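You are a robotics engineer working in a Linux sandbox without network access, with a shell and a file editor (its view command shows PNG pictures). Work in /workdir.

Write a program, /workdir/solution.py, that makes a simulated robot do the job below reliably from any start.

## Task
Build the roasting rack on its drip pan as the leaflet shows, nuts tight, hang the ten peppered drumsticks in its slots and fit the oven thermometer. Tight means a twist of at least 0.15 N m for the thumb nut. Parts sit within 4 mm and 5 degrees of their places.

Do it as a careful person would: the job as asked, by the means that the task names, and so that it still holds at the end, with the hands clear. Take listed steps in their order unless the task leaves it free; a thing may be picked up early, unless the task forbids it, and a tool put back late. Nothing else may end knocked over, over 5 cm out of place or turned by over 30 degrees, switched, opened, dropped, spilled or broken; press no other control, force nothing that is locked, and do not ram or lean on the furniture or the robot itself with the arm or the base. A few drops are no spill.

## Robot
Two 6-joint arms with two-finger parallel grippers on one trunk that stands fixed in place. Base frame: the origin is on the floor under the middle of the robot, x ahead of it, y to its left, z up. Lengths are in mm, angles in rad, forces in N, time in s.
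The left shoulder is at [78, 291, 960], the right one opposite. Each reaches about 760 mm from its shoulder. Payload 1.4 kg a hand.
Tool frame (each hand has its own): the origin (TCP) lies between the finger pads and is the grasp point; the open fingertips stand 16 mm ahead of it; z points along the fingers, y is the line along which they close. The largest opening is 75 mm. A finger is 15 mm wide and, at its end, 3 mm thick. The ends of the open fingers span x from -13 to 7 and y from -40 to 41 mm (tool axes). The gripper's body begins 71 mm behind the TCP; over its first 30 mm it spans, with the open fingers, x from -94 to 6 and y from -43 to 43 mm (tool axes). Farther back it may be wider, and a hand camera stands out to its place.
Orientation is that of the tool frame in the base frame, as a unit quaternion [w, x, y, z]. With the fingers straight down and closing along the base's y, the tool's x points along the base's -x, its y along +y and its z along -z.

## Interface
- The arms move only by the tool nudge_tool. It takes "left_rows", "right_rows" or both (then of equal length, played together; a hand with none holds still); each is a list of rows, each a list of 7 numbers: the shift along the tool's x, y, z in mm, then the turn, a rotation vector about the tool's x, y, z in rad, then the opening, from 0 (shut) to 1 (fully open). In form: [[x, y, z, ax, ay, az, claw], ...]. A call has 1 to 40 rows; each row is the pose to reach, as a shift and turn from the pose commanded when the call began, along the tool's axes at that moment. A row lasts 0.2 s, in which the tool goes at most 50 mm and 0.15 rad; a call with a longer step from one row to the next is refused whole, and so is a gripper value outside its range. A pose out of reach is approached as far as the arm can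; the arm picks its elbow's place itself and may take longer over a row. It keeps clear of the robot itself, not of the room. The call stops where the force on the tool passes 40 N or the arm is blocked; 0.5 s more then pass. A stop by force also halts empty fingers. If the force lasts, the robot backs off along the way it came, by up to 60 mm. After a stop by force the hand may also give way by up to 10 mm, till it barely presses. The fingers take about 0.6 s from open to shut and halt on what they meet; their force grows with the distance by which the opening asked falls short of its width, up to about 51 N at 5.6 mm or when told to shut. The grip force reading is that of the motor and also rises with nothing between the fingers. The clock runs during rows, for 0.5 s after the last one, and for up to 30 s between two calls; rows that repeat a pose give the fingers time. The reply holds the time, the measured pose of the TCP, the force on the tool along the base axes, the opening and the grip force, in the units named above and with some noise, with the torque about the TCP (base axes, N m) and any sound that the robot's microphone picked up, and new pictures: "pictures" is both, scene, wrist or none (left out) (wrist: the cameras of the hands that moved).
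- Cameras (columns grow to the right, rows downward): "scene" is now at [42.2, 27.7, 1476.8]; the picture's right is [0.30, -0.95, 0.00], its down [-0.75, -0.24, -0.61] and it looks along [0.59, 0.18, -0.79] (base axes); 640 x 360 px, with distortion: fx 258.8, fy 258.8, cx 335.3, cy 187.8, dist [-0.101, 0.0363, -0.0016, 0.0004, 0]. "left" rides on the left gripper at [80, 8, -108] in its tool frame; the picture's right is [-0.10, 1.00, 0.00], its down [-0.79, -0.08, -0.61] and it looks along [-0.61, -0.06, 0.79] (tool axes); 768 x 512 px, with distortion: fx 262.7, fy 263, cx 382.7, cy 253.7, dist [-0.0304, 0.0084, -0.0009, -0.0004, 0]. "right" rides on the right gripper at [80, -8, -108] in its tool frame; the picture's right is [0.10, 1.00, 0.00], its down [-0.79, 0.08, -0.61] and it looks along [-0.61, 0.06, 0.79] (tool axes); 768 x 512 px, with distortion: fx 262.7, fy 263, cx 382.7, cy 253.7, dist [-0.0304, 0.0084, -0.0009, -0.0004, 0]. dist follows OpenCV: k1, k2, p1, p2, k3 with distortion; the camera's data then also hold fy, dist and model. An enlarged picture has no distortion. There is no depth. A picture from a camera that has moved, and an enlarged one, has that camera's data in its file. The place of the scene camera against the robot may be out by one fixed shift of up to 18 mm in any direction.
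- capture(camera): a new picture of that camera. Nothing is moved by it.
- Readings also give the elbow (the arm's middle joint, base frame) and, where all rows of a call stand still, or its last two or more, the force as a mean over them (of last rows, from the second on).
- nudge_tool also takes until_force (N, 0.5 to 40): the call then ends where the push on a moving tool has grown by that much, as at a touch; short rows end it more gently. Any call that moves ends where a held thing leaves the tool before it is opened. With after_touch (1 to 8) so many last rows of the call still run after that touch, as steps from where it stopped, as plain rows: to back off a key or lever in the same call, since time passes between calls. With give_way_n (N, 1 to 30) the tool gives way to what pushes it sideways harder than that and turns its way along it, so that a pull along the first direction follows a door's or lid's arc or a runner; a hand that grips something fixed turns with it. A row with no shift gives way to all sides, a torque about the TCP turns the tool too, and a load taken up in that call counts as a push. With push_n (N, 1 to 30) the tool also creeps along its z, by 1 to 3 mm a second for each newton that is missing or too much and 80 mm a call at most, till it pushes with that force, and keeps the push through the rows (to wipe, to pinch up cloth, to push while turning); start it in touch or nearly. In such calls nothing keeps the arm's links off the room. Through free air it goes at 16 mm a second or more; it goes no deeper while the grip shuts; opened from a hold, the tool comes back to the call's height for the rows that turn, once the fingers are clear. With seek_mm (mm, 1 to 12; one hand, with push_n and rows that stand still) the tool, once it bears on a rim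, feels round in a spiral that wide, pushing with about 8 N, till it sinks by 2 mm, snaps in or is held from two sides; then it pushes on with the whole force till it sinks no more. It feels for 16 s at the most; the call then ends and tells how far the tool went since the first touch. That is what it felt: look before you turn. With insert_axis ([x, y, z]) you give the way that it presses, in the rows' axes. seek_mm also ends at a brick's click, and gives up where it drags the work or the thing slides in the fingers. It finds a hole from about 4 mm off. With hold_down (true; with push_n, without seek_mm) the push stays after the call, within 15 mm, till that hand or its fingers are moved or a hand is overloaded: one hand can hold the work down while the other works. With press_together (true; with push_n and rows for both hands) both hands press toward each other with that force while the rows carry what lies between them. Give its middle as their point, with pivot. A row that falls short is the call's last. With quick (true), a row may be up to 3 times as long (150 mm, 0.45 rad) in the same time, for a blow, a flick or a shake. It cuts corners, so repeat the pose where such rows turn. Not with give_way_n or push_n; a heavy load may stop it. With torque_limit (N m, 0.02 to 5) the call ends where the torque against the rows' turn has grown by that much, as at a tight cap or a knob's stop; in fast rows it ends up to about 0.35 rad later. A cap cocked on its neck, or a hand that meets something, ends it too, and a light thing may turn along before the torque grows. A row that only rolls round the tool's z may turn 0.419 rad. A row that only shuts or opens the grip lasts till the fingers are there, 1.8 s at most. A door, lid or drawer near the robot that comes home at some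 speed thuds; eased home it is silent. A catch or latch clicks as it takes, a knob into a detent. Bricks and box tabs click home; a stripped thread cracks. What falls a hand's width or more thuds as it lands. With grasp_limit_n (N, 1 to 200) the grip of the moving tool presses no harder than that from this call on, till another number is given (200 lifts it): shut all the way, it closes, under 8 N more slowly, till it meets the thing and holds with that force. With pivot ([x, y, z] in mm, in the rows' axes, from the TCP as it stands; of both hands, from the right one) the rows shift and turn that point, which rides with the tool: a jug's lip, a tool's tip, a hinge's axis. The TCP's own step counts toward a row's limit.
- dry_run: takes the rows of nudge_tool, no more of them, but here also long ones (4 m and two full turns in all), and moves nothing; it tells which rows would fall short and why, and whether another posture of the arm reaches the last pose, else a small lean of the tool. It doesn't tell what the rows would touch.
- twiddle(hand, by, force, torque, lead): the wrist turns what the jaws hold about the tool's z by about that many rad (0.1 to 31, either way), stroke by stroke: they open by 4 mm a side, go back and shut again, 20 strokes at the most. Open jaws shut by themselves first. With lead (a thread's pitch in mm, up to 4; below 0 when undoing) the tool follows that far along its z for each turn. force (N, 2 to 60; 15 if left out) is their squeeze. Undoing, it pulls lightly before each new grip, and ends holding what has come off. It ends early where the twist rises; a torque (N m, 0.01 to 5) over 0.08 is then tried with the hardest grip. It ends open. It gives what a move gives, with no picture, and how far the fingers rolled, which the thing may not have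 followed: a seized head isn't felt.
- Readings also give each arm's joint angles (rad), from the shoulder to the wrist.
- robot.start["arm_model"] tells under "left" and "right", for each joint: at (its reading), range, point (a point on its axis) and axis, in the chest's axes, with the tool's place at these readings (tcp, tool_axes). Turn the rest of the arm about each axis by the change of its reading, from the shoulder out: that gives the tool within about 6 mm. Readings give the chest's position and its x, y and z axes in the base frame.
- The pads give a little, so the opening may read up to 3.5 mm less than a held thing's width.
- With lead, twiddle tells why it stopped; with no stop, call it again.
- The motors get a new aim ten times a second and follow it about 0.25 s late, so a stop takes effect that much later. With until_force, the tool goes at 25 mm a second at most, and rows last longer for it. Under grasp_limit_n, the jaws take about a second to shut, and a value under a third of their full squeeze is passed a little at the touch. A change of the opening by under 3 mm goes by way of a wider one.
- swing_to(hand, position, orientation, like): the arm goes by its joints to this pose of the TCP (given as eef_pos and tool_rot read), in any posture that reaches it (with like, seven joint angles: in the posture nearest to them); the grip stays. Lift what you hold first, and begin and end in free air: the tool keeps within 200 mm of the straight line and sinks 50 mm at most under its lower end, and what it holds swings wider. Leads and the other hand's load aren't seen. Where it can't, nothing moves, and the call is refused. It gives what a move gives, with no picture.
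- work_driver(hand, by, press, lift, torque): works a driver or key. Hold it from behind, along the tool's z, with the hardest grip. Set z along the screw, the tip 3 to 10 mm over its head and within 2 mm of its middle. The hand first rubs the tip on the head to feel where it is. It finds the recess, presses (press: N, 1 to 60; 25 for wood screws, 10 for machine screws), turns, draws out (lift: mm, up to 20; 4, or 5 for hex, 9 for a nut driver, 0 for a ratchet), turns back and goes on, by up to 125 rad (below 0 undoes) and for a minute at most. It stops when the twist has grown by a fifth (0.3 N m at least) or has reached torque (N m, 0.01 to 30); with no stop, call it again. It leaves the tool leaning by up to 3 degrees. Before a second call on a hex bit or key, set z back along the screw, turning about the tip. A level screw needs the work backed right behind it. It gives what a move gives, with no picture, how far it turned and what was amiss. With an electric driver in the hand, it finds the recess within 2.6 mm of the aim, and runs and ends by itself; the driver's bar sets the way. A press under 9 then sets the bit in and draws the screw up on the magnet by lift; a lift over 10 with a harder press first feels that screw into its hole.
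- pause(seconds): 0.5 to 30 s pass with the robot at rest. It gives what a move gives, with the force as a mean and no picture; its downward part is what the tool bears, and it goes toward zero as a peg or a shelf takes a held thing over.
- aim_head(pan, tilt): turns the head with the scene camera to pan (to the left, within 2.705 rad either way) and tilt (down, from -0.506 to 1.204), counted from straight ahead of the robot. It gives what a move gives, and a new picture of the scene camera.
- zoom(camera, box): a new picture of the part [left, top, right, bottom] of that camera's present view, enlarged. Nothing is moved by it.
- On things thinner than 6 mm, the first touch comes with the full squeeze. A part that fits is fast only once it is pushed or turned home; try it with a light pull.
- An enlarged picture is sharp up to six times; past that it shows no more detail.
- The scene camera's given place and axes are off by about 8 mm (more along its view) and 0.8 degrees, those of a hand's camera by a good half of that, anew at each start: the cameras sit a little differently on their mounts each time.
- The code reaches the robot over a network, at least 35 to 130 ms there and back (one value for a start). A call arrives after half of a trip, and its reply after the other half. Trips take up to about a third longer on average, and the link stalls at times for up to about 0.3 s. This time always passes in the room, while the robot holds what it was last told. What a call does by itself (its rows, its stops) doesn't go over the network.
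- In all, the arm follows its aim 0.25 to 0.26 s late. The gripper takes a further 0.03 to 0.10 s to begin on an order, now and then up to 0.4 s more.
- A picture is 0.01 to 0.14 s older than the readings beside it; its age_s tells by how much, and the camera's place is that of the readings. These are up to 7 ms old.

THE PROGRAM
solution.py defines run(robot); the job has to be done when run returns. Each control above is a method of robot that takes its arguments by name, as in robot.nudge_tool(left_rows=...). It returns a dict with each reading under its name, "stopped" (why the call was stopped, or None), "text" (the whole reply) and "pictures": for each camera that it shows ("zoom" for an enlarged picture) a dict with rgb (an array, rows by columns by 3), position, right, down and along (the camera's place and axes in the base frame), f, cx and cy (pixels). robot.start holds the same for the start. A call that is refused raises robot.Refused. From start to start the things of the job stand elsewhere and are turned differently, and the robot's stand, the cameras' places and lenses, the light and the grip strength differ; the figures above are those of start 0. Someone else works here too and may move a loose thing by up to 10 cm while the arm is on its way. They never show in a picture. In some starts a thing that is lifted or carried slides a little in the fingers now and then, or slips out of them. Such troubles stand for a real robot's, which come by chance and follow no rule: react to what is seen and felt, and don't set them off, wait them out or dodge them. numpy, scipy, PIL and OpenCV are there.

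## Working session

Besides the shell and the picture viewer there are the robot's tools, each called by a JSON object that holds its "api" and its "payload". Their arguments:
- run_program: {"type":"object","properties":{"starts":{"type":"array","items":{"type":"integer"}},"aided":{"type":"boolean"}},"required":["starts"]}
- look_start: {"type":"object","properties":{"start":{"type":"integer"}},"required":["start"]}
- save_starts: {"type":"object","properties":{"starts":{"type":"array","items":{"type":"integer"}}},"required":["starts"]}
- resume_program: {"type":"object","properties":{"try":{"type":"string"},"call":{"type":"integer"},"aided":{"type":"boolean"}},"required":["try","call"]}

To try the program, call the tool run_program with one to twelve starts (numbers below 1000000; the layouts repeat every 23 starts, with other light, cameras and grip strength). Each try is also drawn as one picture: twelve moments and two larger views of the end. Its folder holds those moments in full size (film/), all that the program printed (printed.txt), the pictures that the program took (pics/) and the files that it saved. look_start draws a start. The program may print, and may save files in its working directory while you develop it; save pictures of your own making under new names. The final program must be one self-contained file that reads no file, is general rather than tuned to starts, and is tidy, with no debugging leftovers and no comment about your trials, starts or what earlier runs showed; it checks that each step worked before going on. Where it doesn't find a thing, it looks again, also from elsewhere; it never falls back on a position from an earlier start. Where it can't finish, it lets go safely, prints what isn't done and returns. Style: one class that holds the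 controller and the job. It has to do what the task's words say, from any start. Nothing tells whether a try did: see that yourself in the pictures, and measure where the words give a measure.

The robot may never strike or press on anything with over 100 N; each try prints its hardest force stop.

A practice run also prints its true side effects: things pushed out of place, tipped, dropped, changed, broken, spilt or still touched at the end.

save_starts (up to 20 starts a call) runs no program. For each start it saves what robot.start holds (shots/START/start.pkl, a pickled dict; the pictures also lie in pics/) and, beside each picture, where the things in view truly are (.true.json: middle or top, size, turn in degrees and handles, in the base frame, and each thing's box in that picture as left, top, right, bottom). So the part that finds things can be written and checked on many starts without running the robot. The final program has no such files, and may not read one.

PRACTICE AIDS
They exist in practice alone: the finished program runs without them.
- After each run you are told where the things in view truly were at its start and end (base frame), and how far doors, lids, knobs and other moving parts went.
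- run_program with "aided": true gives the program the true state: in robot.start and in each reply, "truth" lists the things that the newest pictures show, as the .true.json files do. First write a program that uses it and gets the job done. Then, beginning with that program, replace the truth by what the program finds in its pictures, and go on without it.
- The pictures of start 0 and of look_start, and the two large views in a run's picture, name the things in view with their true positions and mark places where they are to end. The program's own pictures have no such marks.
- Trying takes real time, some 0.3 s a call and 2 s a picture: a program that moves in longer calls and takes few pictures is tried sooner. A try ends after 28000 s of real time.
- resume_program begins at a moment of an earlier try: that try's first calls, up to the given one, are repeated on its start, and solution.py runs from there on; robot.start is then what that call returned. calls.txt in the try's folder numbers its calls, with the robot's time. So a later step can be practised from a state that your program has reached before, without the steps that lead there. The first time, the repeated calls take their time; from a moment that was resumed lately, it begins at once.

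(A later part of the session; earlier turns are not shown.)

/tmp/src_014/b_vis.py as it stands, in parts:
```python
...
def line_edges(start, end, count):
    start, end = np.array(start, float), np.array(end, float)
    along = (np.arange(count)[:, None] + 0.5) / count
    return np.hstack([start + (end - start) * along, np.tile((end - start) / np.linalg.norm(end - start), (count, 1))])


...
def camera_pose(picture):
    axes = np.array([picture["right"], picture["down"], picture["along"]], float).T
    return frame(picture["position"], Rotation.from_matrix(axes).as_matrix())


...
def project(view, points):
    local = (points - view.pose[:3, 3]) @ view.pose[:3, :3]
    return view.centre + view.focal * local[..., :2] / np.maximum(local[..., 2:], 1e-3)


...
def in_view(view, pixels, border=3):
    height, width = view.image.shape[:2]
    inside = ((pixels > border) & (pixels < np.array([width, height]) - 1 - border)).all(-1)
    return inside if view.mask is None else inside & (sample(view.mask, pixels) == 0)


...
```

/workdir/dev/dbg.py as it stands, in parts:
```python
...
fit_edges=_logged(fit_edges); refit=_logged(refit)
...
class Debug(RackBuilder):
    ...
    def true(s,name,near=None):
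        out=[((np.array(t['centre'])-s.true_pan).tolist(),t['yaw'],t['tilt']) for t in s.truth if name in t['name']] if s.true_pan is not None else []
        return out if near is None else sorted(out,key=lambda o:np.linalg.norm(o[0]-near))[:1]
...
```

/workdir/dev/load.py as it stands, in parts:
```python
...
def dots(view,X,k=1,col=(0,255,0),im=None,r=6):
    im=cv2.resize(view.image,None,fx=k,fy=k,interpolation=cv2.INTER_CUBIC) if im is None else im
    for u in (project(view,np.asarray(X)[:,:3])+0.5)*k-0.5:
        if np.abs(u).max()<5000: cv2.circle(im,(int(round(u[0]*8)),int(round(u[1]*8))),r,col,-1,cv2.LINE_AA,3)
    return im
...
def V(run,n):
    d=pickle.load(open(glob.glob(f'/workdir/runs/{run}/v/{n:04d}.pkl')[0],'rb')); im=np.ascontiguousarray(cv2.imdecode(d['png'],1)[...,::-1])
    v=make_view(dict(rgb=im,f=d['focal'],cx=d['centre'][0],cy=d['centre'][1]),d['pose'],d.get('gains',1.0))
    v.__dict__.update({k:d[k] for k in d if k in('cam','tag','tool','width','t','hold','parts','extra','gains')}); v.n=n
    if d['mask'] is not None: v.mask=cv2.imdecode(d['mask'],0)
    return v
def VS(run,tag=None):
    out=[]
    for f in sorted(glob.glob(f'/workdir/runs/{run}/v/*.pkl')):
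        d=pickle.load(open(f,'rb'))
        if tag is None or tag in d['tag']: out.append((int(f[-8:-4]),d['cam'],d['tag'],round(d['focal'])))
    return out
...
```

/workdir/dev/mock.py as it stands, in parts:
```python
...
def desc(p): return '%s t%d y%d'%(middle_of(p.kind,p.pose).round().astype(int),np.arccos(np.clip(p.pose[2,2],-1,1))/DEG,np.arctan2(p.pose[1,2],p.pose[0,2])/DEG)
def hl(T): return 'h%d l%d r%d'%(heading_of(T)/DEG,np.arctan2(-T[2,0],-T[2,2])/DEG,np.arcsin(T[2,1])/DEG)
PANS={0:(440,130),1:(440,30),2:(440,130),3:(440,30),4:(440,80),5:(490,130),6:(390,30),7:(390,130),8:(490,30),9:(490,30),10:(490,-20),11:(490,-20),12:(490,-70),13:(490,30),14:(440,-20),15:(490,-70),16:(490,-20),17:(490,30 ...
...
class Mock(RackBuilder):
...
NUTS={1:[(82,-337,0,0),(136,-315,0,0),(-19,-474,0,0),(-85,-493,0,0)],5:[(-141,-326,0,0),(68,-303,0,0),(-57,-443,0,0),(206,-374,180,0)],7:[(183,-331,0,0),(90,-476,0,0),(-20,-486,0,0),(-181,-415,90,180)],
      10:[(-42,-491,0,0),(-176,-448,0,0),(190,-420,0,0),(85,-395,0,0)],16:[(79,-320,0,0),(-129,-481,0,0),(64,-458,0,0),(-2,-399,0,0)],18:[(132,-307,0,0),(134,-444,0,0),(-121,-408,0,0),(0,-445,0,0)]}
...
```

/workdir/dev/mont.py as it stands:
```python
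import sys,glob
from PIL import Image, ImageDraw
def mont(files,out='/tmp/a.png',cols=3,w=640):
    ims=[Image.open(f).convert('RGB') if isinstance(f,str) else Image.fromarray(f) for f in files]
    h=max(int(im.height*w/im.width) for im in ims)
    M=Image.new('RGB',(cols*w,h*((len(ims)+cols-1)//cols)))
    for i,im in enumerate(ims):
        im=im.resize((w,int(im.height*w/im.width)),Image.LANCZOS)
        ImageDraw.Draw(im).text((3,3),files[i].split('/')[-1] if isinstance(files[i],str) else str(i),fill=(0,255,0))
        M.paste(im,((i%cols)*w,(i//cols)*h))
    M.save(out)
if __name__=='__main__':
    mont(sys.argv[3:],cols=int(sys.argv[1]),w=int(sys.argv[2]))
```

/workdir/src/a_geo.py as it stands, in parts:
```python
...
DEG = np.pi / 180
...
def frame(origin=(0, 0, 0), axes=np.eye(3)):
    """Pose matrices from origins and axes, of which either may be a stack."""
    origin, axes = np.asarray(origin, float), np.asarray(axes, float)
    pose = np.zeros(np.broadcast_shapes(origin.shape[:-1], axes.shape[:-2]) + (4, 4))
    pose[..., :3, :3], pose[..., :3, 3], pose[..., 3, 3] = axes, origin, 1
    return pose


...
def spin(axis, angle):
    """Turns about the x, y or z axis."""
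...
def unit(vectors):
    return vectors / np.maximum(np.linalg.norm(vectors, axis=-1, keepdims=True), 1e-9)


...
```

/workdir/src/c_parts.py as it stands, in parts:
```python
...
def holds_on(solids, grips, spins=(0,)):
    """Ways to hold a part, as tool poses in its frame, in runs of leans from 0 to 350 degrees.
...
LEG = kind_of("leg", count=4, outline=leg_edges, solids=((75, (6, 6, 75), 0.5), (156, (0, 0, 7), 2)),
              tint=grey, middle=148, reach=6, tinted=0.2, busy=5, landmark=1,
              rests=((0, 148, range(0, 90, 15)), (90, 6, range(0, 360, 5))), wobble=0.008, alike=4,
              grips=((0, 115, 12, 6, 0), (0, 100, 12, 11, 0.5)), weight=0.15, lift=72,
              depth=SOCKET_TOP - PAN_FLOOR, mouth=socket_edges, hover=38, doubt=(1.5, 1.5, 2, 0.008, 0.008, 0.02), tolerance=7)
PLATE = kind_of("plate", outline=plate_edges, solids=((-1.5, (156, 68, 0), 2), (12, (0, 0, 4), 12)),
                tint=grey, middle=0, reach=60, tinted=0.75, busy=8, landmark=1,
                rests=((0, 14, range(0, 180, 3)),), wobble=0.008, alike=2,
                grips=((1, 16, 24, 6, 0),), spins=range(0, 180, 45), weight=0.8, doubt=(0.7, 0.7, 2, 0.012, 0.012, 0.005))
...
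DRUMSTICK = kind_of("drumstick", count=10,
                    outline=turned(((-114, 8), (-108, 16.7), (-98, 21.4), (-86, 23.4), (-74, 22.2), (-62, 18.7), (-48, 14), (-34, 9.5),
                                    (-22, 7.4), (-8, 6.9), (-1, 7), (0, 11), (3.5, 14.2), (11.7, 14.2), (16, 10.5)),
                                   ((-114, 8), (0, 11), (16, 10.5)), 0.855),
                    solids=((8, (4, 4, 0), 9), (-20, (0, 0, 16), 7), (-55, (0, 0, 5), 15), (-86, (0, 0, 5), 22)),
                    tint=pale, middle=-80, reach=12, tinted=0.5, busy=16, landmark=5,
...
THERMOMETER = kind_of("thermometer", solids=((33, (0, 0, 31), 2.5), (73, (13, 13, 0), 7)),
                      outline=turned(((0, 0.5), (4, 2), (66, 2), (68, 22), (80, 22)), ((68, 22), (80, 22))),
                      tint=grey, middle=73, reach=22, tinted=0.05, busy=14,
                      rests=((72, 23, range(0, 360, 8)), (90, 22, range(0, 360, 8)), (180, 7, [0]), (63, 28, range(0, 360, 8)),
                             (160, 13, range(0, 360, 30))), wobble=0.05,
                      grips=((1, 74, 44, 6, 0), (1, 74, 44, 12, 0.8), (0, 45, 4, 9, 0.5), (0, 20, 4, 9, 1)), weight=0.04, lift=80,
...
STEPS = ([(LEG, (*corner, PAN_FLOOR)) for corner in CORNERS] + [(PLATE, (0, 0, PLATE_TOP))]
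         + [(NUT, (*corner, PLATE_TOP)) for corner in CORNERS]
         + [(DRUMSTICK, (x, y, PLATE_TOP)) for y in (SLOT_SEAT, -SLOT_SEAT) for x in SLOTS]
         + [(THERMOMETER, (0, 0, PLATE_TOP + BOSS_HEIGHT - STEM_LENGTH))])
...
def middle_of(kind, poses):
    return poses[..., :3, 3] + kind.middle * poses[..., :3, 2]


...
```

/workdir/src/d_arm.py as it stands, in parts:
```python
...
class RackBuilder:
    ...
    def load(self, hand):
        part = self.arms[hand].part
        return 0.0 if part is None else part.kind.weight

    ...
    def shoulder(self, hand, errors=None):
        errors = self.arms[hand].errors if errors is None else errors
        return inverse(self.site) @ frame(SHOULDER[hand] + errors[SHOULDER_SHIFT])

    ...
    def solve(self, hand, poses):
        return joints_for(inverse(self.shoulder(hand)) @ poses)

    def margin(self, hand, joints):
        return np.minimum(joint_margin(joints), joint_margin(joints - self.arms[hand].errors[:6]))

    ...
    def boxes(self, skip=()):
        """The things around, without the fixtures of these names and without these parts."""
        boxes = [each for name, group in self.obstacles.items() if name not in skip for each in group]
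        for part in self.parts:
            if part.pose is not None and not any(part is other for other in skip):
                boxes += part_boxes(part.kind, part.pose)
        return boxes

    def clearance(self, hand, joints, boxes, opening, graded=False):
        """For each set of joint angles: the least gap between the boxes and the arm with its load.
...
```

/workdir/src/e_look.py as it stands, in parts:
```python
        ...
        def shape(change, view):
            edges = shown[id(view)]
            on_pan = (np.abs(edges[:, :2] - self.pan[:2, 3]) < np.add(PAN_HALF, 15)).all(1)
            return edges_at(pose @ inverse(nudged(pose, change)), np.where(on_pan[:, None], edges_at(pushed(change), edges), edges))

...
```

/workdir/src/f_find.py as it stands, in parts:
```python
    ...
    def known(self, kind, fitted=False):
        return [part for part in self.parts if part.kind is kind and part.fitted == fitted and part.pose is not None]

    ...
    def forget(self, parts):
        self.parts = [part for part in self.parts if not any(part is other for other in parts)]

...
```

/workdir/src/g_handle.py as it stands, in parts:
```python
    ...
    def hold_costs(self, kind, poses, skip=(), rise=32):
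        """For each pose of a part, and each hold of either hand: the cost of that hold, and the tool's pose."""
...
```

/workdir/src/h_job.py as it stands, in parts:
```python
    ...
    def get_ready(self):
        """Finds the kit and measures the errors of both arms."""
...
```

```bash
cd /workdir/dev; cat > t41.py <<'EOF'
from mock import *
for n in range(20):
    b=Mock(n,NUTS.get(n,())); b.quiet=True; b.get_ready()
    b.forget(b.known(LEG)+b.known(DRUMSTICK)+b.known(PLATE))
    for k,pl in STEPS[:-1]:
        b.parts.append(Record(kind=k,pose=frame(pl),fitted=True,tight=True,allowance=0))
    th=b.known(THERMOMETER)[0]
    c,t=b.hold_costs(THERMOMETER,th.pose[None],(th,))
    r=np.linalg.norm(middle_of(THERMOMETER,th.pose)[:2]-b.shoulder('right')[:2,3])
    g,_=b.hold_costs(THERMOMETER,frame(STEPS[-1][1])[None],(),82)
    print(n,PANS[n],desc(th),'reach %.0f'%r,'holds',np.isfinite(c).sum(),'min %.1f'%c.min(),hl(t[0,c.argmin()]),'goal %.1f'%g.min(),'both %.1f'%(c+g).min())
EOF
export OMP_NUM_THREADS=1; python t41.py; python - <<'EOF'
import json
for s in (10,16,18):
    print([t for t in json.load(open(f'/workdir/shots/{s}/pics/000_scene.true.json'))['things'] if 'therm' in t['name']])
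EOF
```

```text
0 (440, 130) [ 191 -407  752] t163 y117 reach 571 holds 12 min 1.5 h-19 l27 r11 goal 0.8 both inf
1 (440, 30) [ 171 -409  762] t90 y-87 reach 556 holds 4 min 3.6 h-87 l0 r14 goal 0.8 both 28.0
2 (440, 130) [ 224 -320  772] t65 y12 reach 614 holds 5 min 1.4 h12 l35 r0 goal 0.8 both inf
3 (440, 30) [ 176 -371  772] t65 y-96 reach 557 holds 3 min 3.0 h90 l-5 r-13 goal 0.8 both 5.4
4 (440, 80) [  69 -309  772] t90 y129 reach 455 holds 12 min 1.4 h-51 l30 r0 goal 0.8 both 9.5
5 (490, 130) [-201 -574  747] t180 y-19 reach 271 holds 41 min 1.0 h-34 l0 r0 goal 0.9 both inf
6 (390, 30) [ 180 -393  772] t90 y-30 reach 513 holds 13 min 0.9 h-30 l20 r0 goal 0.8 both inf
7 (390, 130) [-124 -385  772] t90 y-95 reach 211 holds 75 min 1.0 h85 l-19 r0 goal 0.8 both 6.2
8 (490, 30) [ 179 -487  747] t180 y158 reach 629 holds 9 min 2.1 h-6 l39 r0 goal 1.0 both inf
9 (490, 30) [ 158 -374  772] t65 y108 reach 589 holds 0 min inf h108 l-64 r0 goal 1.0 both inf
10 (490, -20) [ 291 -450  747] t180 y-26 reach 741 holds 0 min inf h-26 l-180 r0 goal 1.1 both inf
11 (490, -20) [-178 -373  762] t90 y112 reach 268 holds 40 min 1.2 h-67 l0 r0 goal 1.1 both 6.1
12 (490, -70) [-133 -324  772] t90 y-19 reach 312 holds 25 min 0.8 h-19 l10 r0 goal 0.8 both 16.9
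13 (490, 30) [   6 -535  747] t180 y57 reach 482 holds 33 min 1.0 h-18 l20 r0 goal 1.0 both inf
14 (440, -20) [-173 -392  772] t65 y-94 reach 235 holds 44 min 1.0 h-94 l-5 r0 goal 0.8 both 1.9
15 (490, -70) [  94 -280  772] t90 y66 reach 527 holds 42 min 1.3 h66 l29 r0 goal 0.8 both 19.5
16 (490, -20) [ 289 -388  762] t73 y66 reach 727 holds 0 min inf h66 l-72 r0 goal 1.1 both inf
17 (490, 30) [ 202 -365  753] t160 y-35 reach 633 holds 14 min 2.0 h23 l30 r-17 goal 1.0 both inf
18 (390, 80) [ 193 -234  762] t90 y-134 reach 543 holds 0 min inf h-134 l-89 r0 goal 0.8 both inf
19 (490, -20) [ 150 -340  772] t65 y-173 reach 583 holds 4 min 2.4 h13 l24 r-13 goal 1.1 both 4.8
[{'name': 'oven thermometer', 'centre': [781.0, -470.0, 780.0], 'size': [44.0, 44.0, 80.0], 'yaw': 154.0, 'tilt': 180, 'foot_top_z': [740.0, 820.0], 'box': [463, 124, 479, 143]}]
[{'name': 'oven thermometer', 'centre': [766.0, -437.0, 752.0], 'size': [44.0, 44.0, 80.0], 'yaw': -114.0, 'tilt': 73, 'foot_top_z': [712.0, 793.0], 'box': [420, 96, 433, 119]}]
[{'name': 'oven thermometer', 'centre': [606.0, -130.0, 762.0], 'size': [44.0, 44.0, 80.0], 'yaw': 46.0, 'tilt': 90, 'foot_top_z': [731.0, 792.0], 'box': [391, 161, 414, 180]}]
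```

```bash
cd /workdir/dev; cat > t42.py <<'EOF'
from mock import *
for n in (9,10,16,18):
    b=Mock(n,NUTS.get(n,())); b.quiet=True; b.get_ready()
    b.forget(b.known(LEG)+b.known(DRUMSTICK)+b.known(PLATE))
    for k,pl in STEPS[:-1]:
        b.parts.append(Record(kind=k,pose=frame(pl),fitted=True,tight=True,allowance=0))
    th=b.known(THERMOMETER)[0]; print(n,desc(th))
    for grip in ((1,74,44,6,0),(1,74,44,12,0),(0,55,4,12,0),(0,45,4,9,0),(0,45,4,13,0),(0,30,4,13,0),(0,20,4,9,0),(0,10,4,12,0)):
        h=holds_on(THERMOMETER.solids,(grip,))
        alike=th.pose@frame(axes=spin(2,np.arange(48)*2*np.pi/48))
        tools=(alike[None]@h.tools[np.isfinite(h.costs)][:,None]).reshape(-1,4,4)
        tools=tools[tools[:,2,2]<0]
        J=b.solve('right',tools); m=b.margin('right',J); ok=m>0.03
        if not ok.any(): print('  ',grip,'unreachable'); continue
        tools,J,m=tools[ok],J[ok],m[ok]
        c=b.clearance('right',J,b.boxes(skip=(th,)),grip[2]+16,graded=True); cg=b.clearance('right',J,b.boxes(skip=(th,'ground')),grip[2]+16,graded=True)
        k=np.argsort(-c)[:2]
        print('  ',grip,ok.sum(),[(hl(tools[i]),'m%.2f'%m[i],'c%.1f/%.1f'%(c[i],cg[i])) for i in k])
EOF
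export OMP_NUM_THREADS=1; python t42.py
```

```text
9 [ 158 -374  772] t65 y108
   (1, 74, 44, 6, 0) 257 [('h-35 l56 r-51', 'm0.31', 'c-2.9/-2.9'), ('h-89 l-30 r33', 'm0.34', 'c-3.8/-3.8')]
   (1, 74, 44, 12, 0) 254 [('h62 l-9 r-56', 'm0.85', 'c-2.4/-1.1'), ('h-35 l56 r-51', 'm0.33', 'c-2.9/-2.9')]
   (0, 55, 4, 12, 0) 29 [('h-85 l-18 r26', 'm0.09', 'c7.2/8.6'), ('h-89 l-20 r33', 'm0.52', 'c6.3/8.6')]
   (0, 45, 4, 9, 0) 57 [('h-81 l3 r20', 'm0.18', 'c2.7/7.3'), ('h-85 l1 r26', 'm0.56', 'c1.9/6.8')]
   (0, 45, 4, 13, 0) 56 [('h-81 l3 r20', 'm0.20', 'c5.8/7.3'), ('h-85 l1 r26', 'm0.57', 'c4.9/6.8')]
   (0, 30, 4, 13, 0) 95 [('h-81 l3 r20', 'm0.06', 'c0.5/8.6'), ('h-78 l24 r13', 'm0.09', 'c0.4/2.1')]
   (0, 20, 4, 9, 0) 101 [('h-94 l-3 r39', 'm0.63', 'c-5.0/7.4'), ('h-94 l6 r39', 'm0.58', 'c-5.1/6.4')]
   (0, 10, 4, 12, 0) 100 [('h-85 l11 r26', 'm0.55', 'c-5.0/7.1'), ('h-85 l1 r26', 'm0.38', 'c-5.1/6.7')]
10 [ 291 -450  747] t180 y-26
   (1, 74, 44, 6, 0) 6 [('h-10 l70 r0', 'm0.04', 'c-14.3/4.6'), ('h-26 l80 r0', 'm0.16', 'c-21.9/-8.2')]
   (1, 74, 44, 12, 0) 10 [('h-3 l70 r0', 'm0.12', 'c-13.6/8.4'), ('h-26 l70 r0', 'm0.07', 'c-13.6/1.0')]
   (0, 55, 4, 12, 0) 12 [('h-3 l70 r0', 'm0.18', 'c-7.7/8.6'), ('h4 l70 r0', 'm0.04', 'c-7.7/8.6')]
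   (0, 45, 4, 9, 0) 11 [('h-3 l70 r0', 'm0.15', 'c-4.9/8.6'), ('h-10 l70 r0', 'm0.20', 'c-7.9/8.6')]
   (0, 45, 4, 13, 0) 12 [('h-3 l70 r0', 'm0.22', 'c-4.5/8.6'), ('h4 l70 r0', 'm0.10', 'c-4.5/8.6')]
   (0, 30, 4, 13, 0) 14 [('h4 l70 r0', 'm0.13', 'c0.2/8.6'), ('h-3 l70 r0', 'm0.25', 'c-1.6/8.6')]
   (0, 20, 4, 9, 0) 13 [('h4 l70 r0', 'm0.06', 'c2.9/8.6'), ('h-3 l70 r0', 'm0.20', 'c0.6/8.6')]
   (0, 10, 4, 12, 0) 14 [('h4 l70 r0', 'm0.14', 'c6.4/8.6'), ('h-3 l70 r0', 'm0.26', 'c3.8/8.6')]
16 [ 289 -388  762] t73 y66
   (1, 74, 44, 6, 0) 47 [('h49 l53 r-42', 'm0.09', 'c-2.6/8.5'), ('h45 l66 r-49', 'm0.26', 'c-3.4/3.9')]
   (1, 74, 44, 12, 0) 52 [('h49 l43 r-42', 'm0.13', 'c-0.6/8.6'), ('h49 l53 r-42', 'm0.19', 'c-0.8/8.6')]
   (0, 55, 4, 12, 0) 35 [('h49 l53 r-42', 'm0.23', 'c4.5/8.6'), ('h-130 l-23 r42', 'm0.09', 'c3.0/8.6')]
   (0, 45, 4, 9, 0) 53 [('h-134 l-6 r49', 'm0.07', 'c2.5/3.8'), ('h49 l53 r-42', 'm0.20', 'c2.2/8.6')]
   (0, 45, 4, 13, 0) 56 [('h-130 l-13 r42', 'm0.04', 'c4.7/8.6'), ('h49 l33 r-42', 'm0.08', 'c4.2/8.6')]
   (0, 30, 4, 13, 0) 65 [('h-130 l-13 r42', 'm0.11', 'c1.4/8.6'), ('h-134 l-6 r49', 'm0.08', 'c0.9/2.8')]
   (0, 20, 4, 9, 0) 63 [('h-130 l-13 r42', 'm0.07', 'c-3.5/8.6'), ('h-130 l-23 r42', 'm0.11', 'c-3.7/8.6')]
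   (0, 10, 4, 12, 0) 66 [('h-130 l-13 r42', 'm0.16', 'c-4.1/8.6'), ('h-130 l-23 r42', 'm0.18', 'c-4.4/8.6')]
18 [ 193 -234  762] t90 y-134
   (1, 74, 44, 6, 0) 171 [('h46 l49 r-7', 'm1.15', 'c-0.1/-0.1'), ('h46 l49 r-15', 'm1.13', 'c-0.3/-0.3')]
   (1, 74, 44, 12, 0) 161 [('h46 l49 r-15', 'm1.13', 'c0.9/0.9'), ('h46 l49 r-7', 'm1.15', 'c0.2/0.2')]
   (0, 55, 4, 12, 0) 18 [('h46 l9 r-67', 'm0.51', 'c-5.0/-5.0'), ('h46 l9 r-59', 'm0.62', 'c-6.4/-6.4')]
   (0, 45, 4, 9, 0) 43 [('h46 l30 r-75', 'm0.53', 'c-8.5/-8.5'), ('h46 l20 r-75', 'm0.58', 'c-8.7/-8.7')]
   (0, 45, 4, 13, 0) 43 [('h46 l30 r-75', 'm0.53', 'c-5.3/-5.3'), ('h46 l20 r-75', 'm0.57', 'c-5.7/-5.7')]
   (0, 30, 4, 13, 0) 76 [('h46 l39 r-82', 'm0.22', 'c-12.7/-12.7'), ('h64 l1 r-90', 'm0.31', 'c-12.8/-12.7')]
   (0, 20, 4, 9, 0) 96 [('h64 l21 r-90', 'm0.12', 'c-21.1/-21.1'), ('h64 l31 r-90', 'm0.04', 'c-21.2/-21.2')]
   (0, 10, 4, 12, 0) 93 [('h64 l21 r-90', 'm0.15', 'c-24.5/-24.5'), ('h64 l31 r-90', 'm0.06', 'c-24.6/-24.6')]
```

```bash
cd /workdir/dev; python - <<'EOF'
import json,glob
from mock import PANS
for s in range(20):
    T=json.load(open(f'/workdir/shots/{s}/pics/000_scene.true.json'))['things']
    print(s,PANS[s],[(t['name'],t['centre'],t['size'],t['yaw'],t['tilt']) for t in T if not any(k in t['name'] for k in('therm','drum','leg','plate'))])
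EOF
python - <<'EOF'
import cv2,numpy as np
ims=[cv2.imread(f'/workdir/shots/{s}/pics/000_scene.png') for s in (18,16)]
ims=[cv2.resize(i[20:260,200:560],None,fx=2.6,fy=2.6,interpolation=cv2.INTER_CUBIC) for i in ims]
cv2.imwrite('/tmp/a.png',np.hstack(ims))
EOF
```

```text
0 (440, 130) []
1 (440, 30) []
2 (440, 130) []
3 (440, 30) []
4 (440, 80) []
5 (490, 130) []
6 (390, 30) []
7 (390, 130) []
8 (490, 30) []
9 (490, 30) []
10 (490, -20) []
11 (490, -20) []
12 (490, -70) []
13 (490, 30) []
14 (440, -20) []
15 (490, -70) []
16 (490, -20) []
17 (490, 30) []
18 (390, 80) []
19 (490, -20) []
```

View /tmp/a.png

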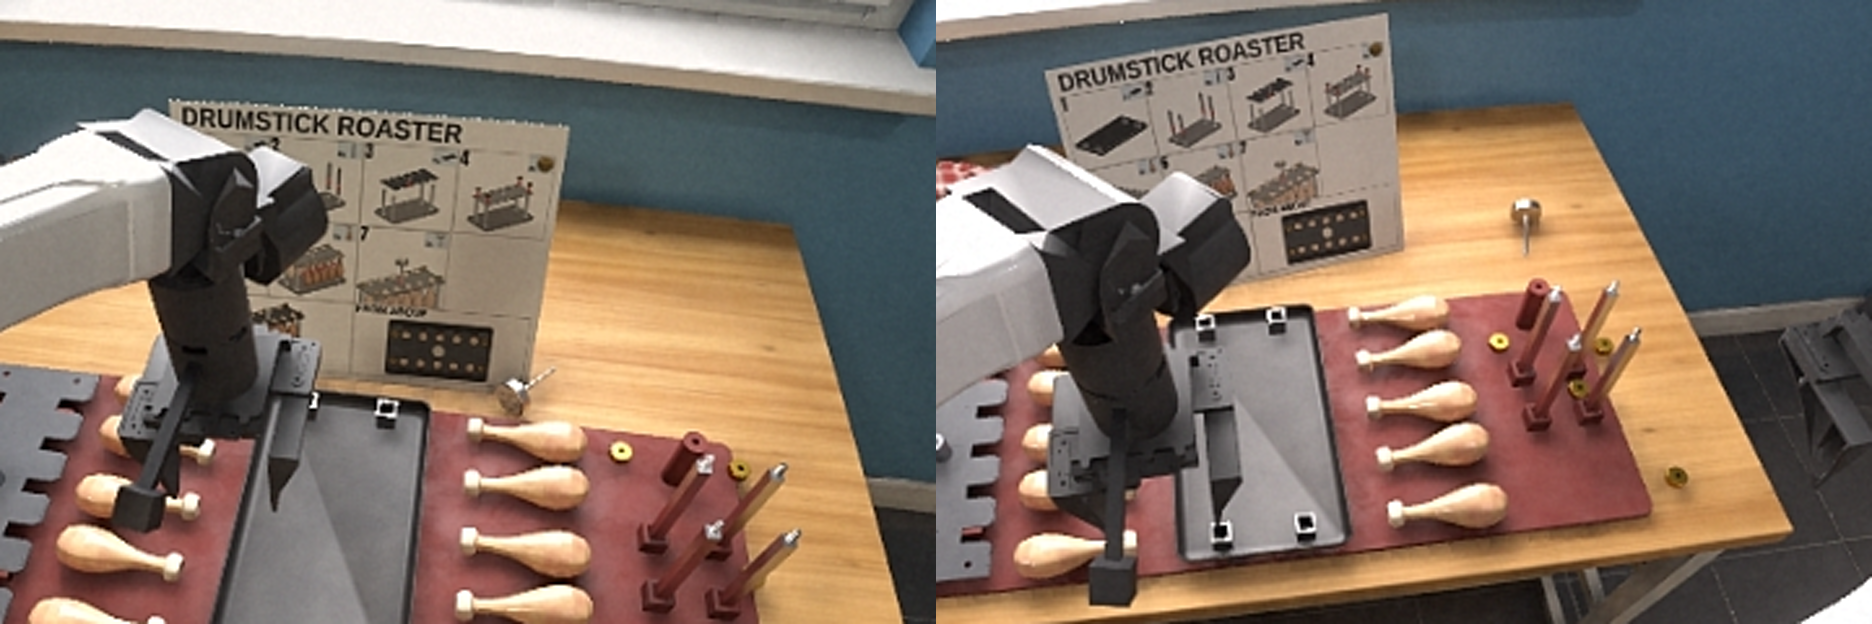

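```bash
cd /workdir/dev; for d in ../runs/*; do l=$(grep -h -m1 "stock thermometer [^ ]" $d/log.txt 2>/dev/null); [ -n "$l" ] && echo "$(basename $d) $l"; done | sed 's/\[[0-9]* [0-9]*s\] stock thermometer//' | awk '{split($1,a,"start"); n=a[2]%23; print n, $0}' | sort -n -s -k1,1 | awk '{if(c[$1]++<2)print}'
python - <<'EOF'
from mock import *
def back(s,px,z=None,x=None):
    p=pickle.load(open(f'/workdir/shots/{s}/start.pkl','rb'))['pictures']['scene']
    K=np.array([[p['f'],0,p['cx']],[0,p.get('fy',p['f']),p['cy']],[0,0,1]])
    u=cv2.undistortPoints(np.array([[px]],float),K,np.array(p['dist'],float))[0,0]
    P=camera_pose(p); d=P[:3,:3]@np.r_[u,1]; o=P[:3,3]-[*PANS[s],0]
    return o,d
for s,px in ((18,(530,392)),(16,(1404-936,249))):
    o,d=back(s,(px[0]/2.6+200-.3,px[1]/2.6+20-.3)); print(s,'bottom right',o+d*(740-o[2])/d[2])
for s,px in ((18,(569,125)),(16,(1388-936,13)),):
    o,d=back(s,(px[0]/2.6+200-.3,px[1]/2.6+20-.3)); print(s,'top right',[o+d*(z-o[2])/d[2] for z in (950,1000,1050)])
for s,px in ((18,(170,99)),(16,(1045-936,70)),):
    o,d=back(s,(px[0]/2.6+200-.3,px[1]/2.6+20-.3)); print(s,'top left',[o+d*(z-o[2])/d[2] for z in (950,1000,1050)])
EOF
```

```text
0 011_start0  [ 185.8 -417.6  753. ] t162 y178 0.58
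0 014_start23  [ 185.3 -417.4  753. ] t162 y179
1 010_start1  [ 201.5 -374.4  761.8] t89 y4 0.43
1 011_start1  [ 201.4 -374.2  761.8] t89 y4 0.41
2 011_start2  [ 174.6 -346.4  767.9] t65 y-140 0.56
3 010_start3  [ 150.  -341.4  772.7] t73 y-173 0.45
3 014_start26  [ 145.2 -340.8  777.7] t64 y179
4 010_start4  [-221.3 -321.2  763. ] t75 y0 0.37
4 011_start4  [-221.8 -321.2  763. ] t75 y-0 0.37
5 010_start5  [-199.8 -575.   746.7] t179 y-129 0.60
5 011_start5  [-199.8 -575.3  746.8] t179 y-109 0.61
6 010_start6  [-112.3 -155.7  762.8] t159 y30 0.37
6 011_start6  [-142.2 -159.4  762.8] t163 y3 0.38
7 010_start7  [-230.6  435.3  762. ] t91 y168 0.42
7 011_start7  [ -82.3 -356.9  772.8] t73 y0 0.44
9 010_start9  [-222.4 -294.1  763. ] t73 y0 0.41
10 010_start10  [ 292.7 -449.9  747. ] t180 y146 0.61
10 011_start10  [ 293.4 -449.8  747. ] t180 y1 0.58
11 014_start34  [-195.3 -416.7  762. ] t93 y-156
12 010_start12  [-151.3 -283.5  771.7] t91 y69 0.52
12 011_start12  [-151.5 -283.3  771.8] t91 y69 0.53
13 011_start13  [   6.4 -536.1  747. ] t180 y110 0.57
14 014_start37  [-144.  -364.   777.7] t64 y-8
16 014_start39  [ 302.4 -422.6  762. ] t87 y-17
18 014_start41  [ 191.9 -188.4  761.9] t92 y137
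18 bottom right [ 233.62 -205.92  740.  ]
16 bottom right [ 252.95 -238.87  740.  ]
18 top right [array([ 472.45, -213.17,  950.  ]), array([ 393.52, -199.25, 1000.  ]), array([ 314.59, -185.33, 1050.  ])]
16 top right [array([ 482.76, -238.64,  950.  ]), array([ 391.86, -214.53, 1000.  ]), array([ 300.96, -190.41, 1050.  ])]
18 top left [array([461.14, 267.64, 950.  ]), array([ 383.3,  235.4, 1000. ]), array([ 305.45,  203.15, 1050.  ])]
16 top left [array([410.01, 208.97, 950.  ]), array([ 326.16,  189.69, 1000.  ]), array([ 242.32,  170.41, 1050.  ])]
```

```bash
cd /workdir/dev; ls ../runs | tail -30 | tr '\n' ' '; python - <<'EOF'
from load import *
ims=[]
for r in ('014_start41','014_start39','014_start23','014_start35'):
    L=[x for x in VS(r) if x[1]=='scene'][:3]; print(r,L)
    v=V(r,L[0][0]); im=v.image.copy()
    def slab(x0,lean,h,w):
        a=np.array([x0,0,740]); b=a+h*np.array([np.sin(lean),0,np.cos(lean)]); y=np.array([0,w,0])
        return np.vstack([line_edges(a-y,a+y,60),line_edges(b-y,b+y,60),line_edges(a-y,b-y,60),line_edges(a+y,b+y,60)])
    f=lambda c,_:slab(243+c[0],20*DEG+c[1],300+c[2],215+c[3])+[0,c[4],0,0,0,0]
    best=max((fit_edges([v],f,[15,0.1,30,15,10],(12,8,5,3,2),st) for st in np.random.default_rng(0).normal(size=(60,5))*[10,0.08,25,12,4]),key=lambda f:f.hits)
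    print(best.hits,best.share,best.values*[1,57.3,1,1,1]+[243,20,300,215,0])
    dots(v,f(best.values,0),1,(0,255,0),im,r=14); ims.append(cv2.resize(im,(900,int(900*im.shape[0]/im.shape[1]))))
H=max(i.shape[0] for i in ims); ims=[cv2.copyMakeBorder(i,0,H-i.shape[0],0,0,0) for i in ims]
cv2.imwrite('/tmp/a.png',np.vstack([np.hstack(ims[:2]),np.hstack(ims[2:])])[...,::-1])
EOF
```

```text
011_start0 011_start1 011_start10 011_start12 011_start13 011_start2 011_start4 011_start5 011_start6 011_start7 012_start1 013_start1 014_start23 014_start24 014_start26 014_start28 014_start29 014_start30 014_start32 014_start34 014_start35 014_start37 014_start39 014_start41 015_start1 015_start2 015_start3 016_start1 016_start2 016_start3 014_start41 [(7, 'scene', '', 341), (16, 'scene', '', 993), (46, 'scene', 'leg', 341)]
125 0.8012820512820513 [223.66  27.09 300.   213.07   8.14]
014_start39 [(7, 'scene', '', 358), (16, 'scene', '', 919), (388, 'scene', 'leg', 681)]
138 0.575 [237.58   8.17 223.2  194.94 -14.27]
014_start23 [(7, 'scene', '', 362), (16, 'scene', '', 892), (178, 'scene', 'plate', 642)]
90 0.5590062111801242 [189.16  16.31 300.   176.8   -2.72]
014_start35 [(7, 'scene', '', 364), (16, 'scene', '', 1033), (144, 'scene', 'plate', 686)]
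136 0.5666666666666667 [237.62  22.85 176.48 198.8   32.71]
```

View /tmp/a.png

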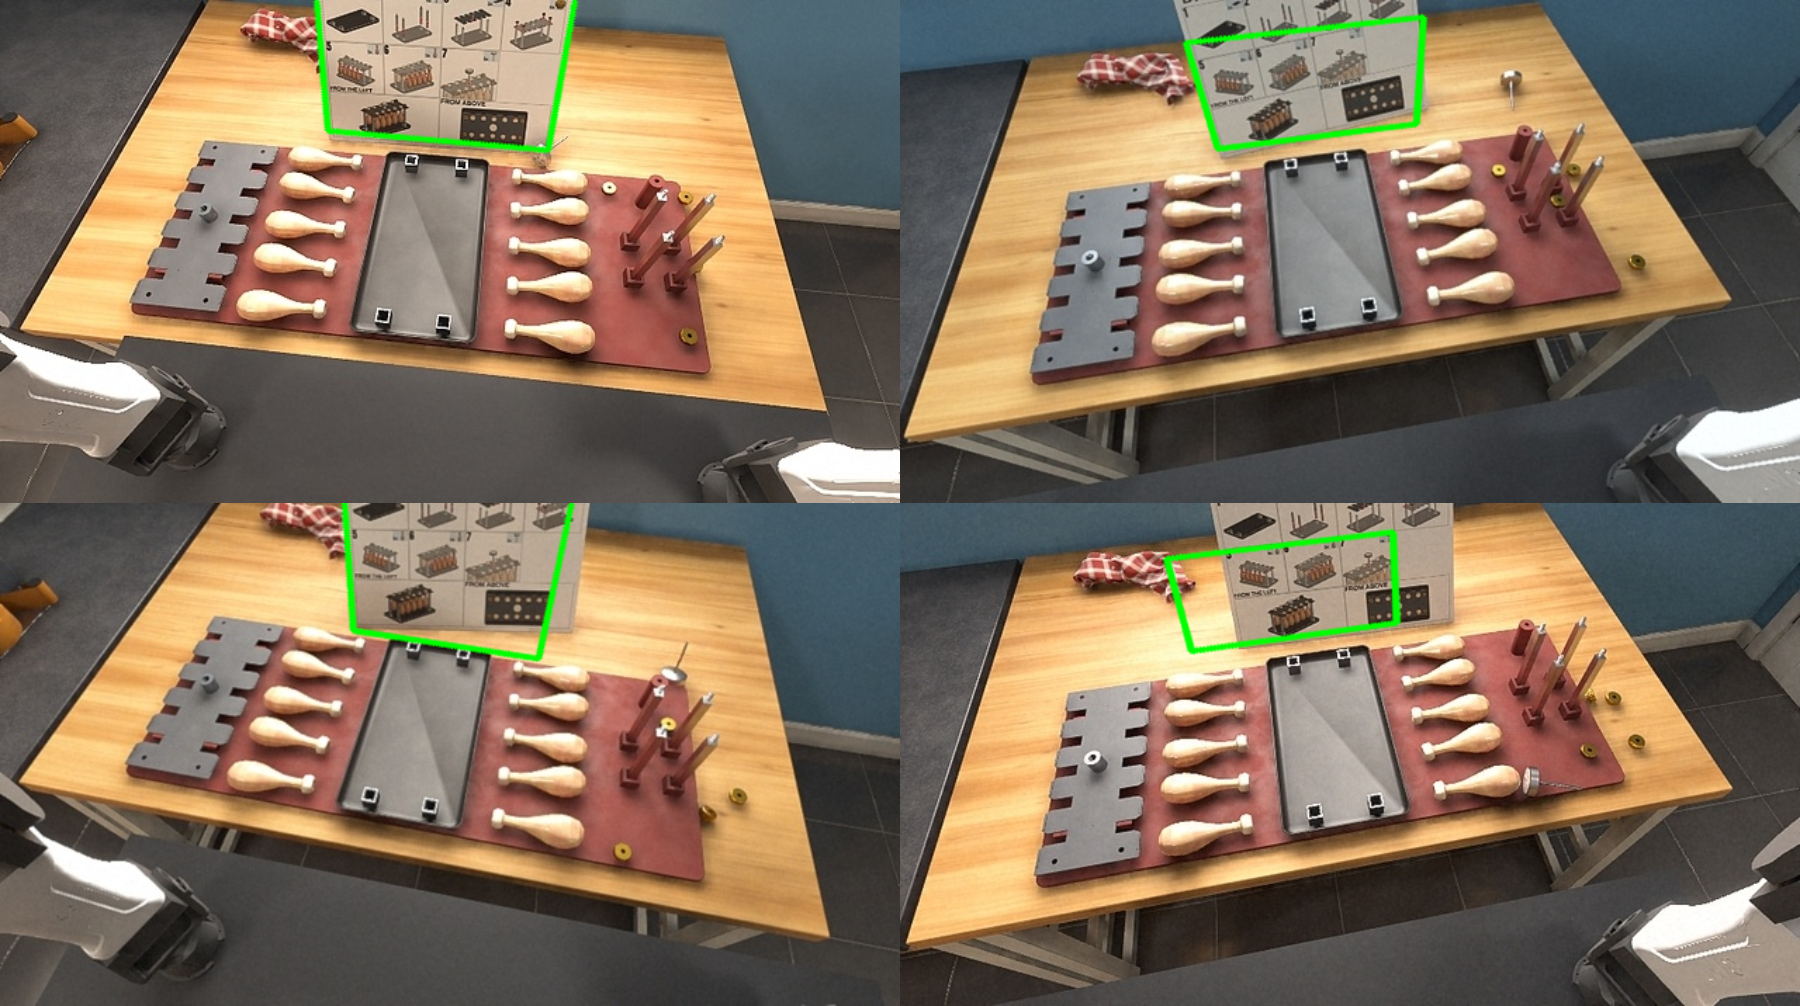

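```bash
cd /workdir/dev; python - <<'EOF'
from load import *
for r,pts,tops in (('014_start41',[(327,135),(548,152)],[(319,0),(575,0)]),('014_start39',[(322,155),(530,122)],[(273,0),(525,0)]),('014_start23',[(357,127),(573,129)],[(345,0),(588,0)]),('014_start35',[(338,138),(553,117)],[(311,0),(554,0)])):
    v=V(r,7); k=v.image.shape[1]/900; out=[]
    def ray(p): return v.pose[:3,:3]@np.r_[(np.array(p)*k-v.centre)/v.focal,1]
    o=v.pose[:3,3]
    for p in pts: d=ray(p); out.append(o+d*(742-o[2])/d[2])
    print(r,np.round(out).tolist(),'yaw %.1f'%(np.arctan2(out[0][0]-out[1][0],out[0][1]-out[1][1])/DEG),'w %.0f'%np.linalg.norm(out[0]-out[1]))
    W=np.linalg.norm(out[0]-out[1]); a,b=ray(tops[0]),ray(tops[1]); 
    n=unit(out[0]-out[1]); pa=o+a*((out[0]-o)@n)/(a@n); pb=o+b*((out[1]-o)@n)/(b@n); print('    up',pa.round(),pb.round())
EOF
```

```text
014_start41 [[210.0, 218.0, 742.0], [217.0, -206.0, 742.0]] yaw -0.9 w 424
    up [340. 220. 942.] [ 332. -204.  985.]
014_start39 [[217.0, 171.0, 742.0], [235.0, -237.0, 742.0]] yaw -2.5 w 409
    up [ 245.  173. 1050.] [ 342. -233.  943.]
014_start23 [[189.0, 165.0, 742.0], [264.0, -240.0, 742.0]] yaw -10.5 w 412
    up [278. 182. 956.] [ 381. -218.  941.]
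014_start35 [[244.0, 143.0, 742.0], [221.0, -277.0, 742.0]] yaw 3.1 w 421
    up [337. 138. 977.] [ 328. -283.  932.]
```

```bash
cd /workdir/dev; python - <<'EOF'
from load import *
r='014_start23'; out=[]
for n,cam,tag,f in VS(r):
    if cam!='scene' and f<300:
        v=V(r,n); px=project(v,np.array([[330,0,1030.],[230,0,760]])); 
        if in_view(Record(image=v.image,mask=None),px).all(): out.append(n)
print(out)
ims=[V(r,n).image for n in out[:: max(1,len(out)//4)][:4]]; print(out[:: max(1,len(out)//4)][:4])
while len(ims)<4: ims.append(ims[0]*0)
cv2.imwrite('/tmp/a.png',np.vstack([np.hstack(ims[:2]),np.hstack(ims[2:])])[...,::-1])
EOF
```

```text
[19, 21, 23, 25, 27, 31, 33, 35, 37, 41, 44, 74, 83, 87, 115, 127, 131, 155, 305, 319]
[19, 31, 44, 127]
```

View /tmp/a.png

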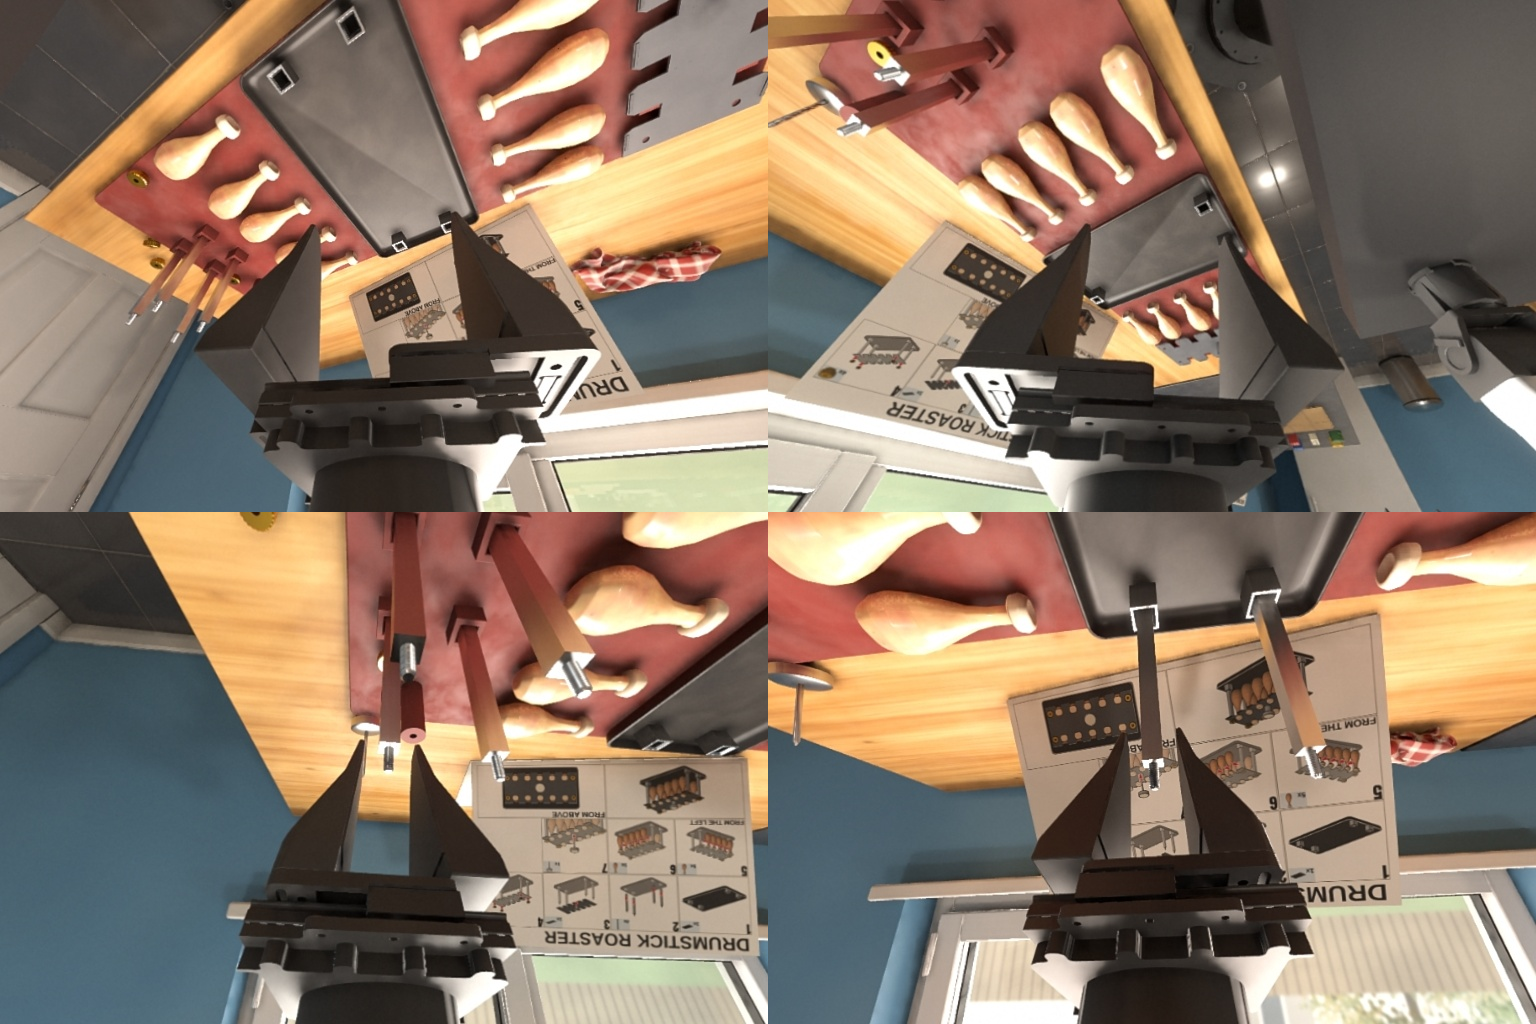

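```bash
cd /workdir/dev; python - <<'EOF'
from load import *
r='014_start23'
def tri(obs):
    A=np.zeros((3,3)); b=np.zeros(3)
    for n,p in obs.items():
        v=V(r,n); d=unit(v.pose[:3,:3]@np.r_[(np.array(p)-v.centre)/v.focal,1]); M=np.eye(3)-np.outer(d,d); A+=M; b+=M@v.pose[:3,3]
    return np.linalg.solve(A,b)
tl=tri({19:(639,387),44:(758,443),127:(632,392)}); bl=tri({19:(526,205),44:(748,246),127:(610,103)}); br=tri({19:(350,295),31:(180,220),44:(472,248),127:(238,185)})
print(tl,bl,br,np.linalg.norm(bl-br),np.linalg.norm(tl-bl),np.arccos(unit(tl-bl)[2])/DEG)
EOF
```

```text
[ 339.85  199.47 1001.58] [191.64 172.02 746.85] [ 261.45 -235.5   742.  ] 413.4884535330114 295.98435875517185 30.612908832756688
```

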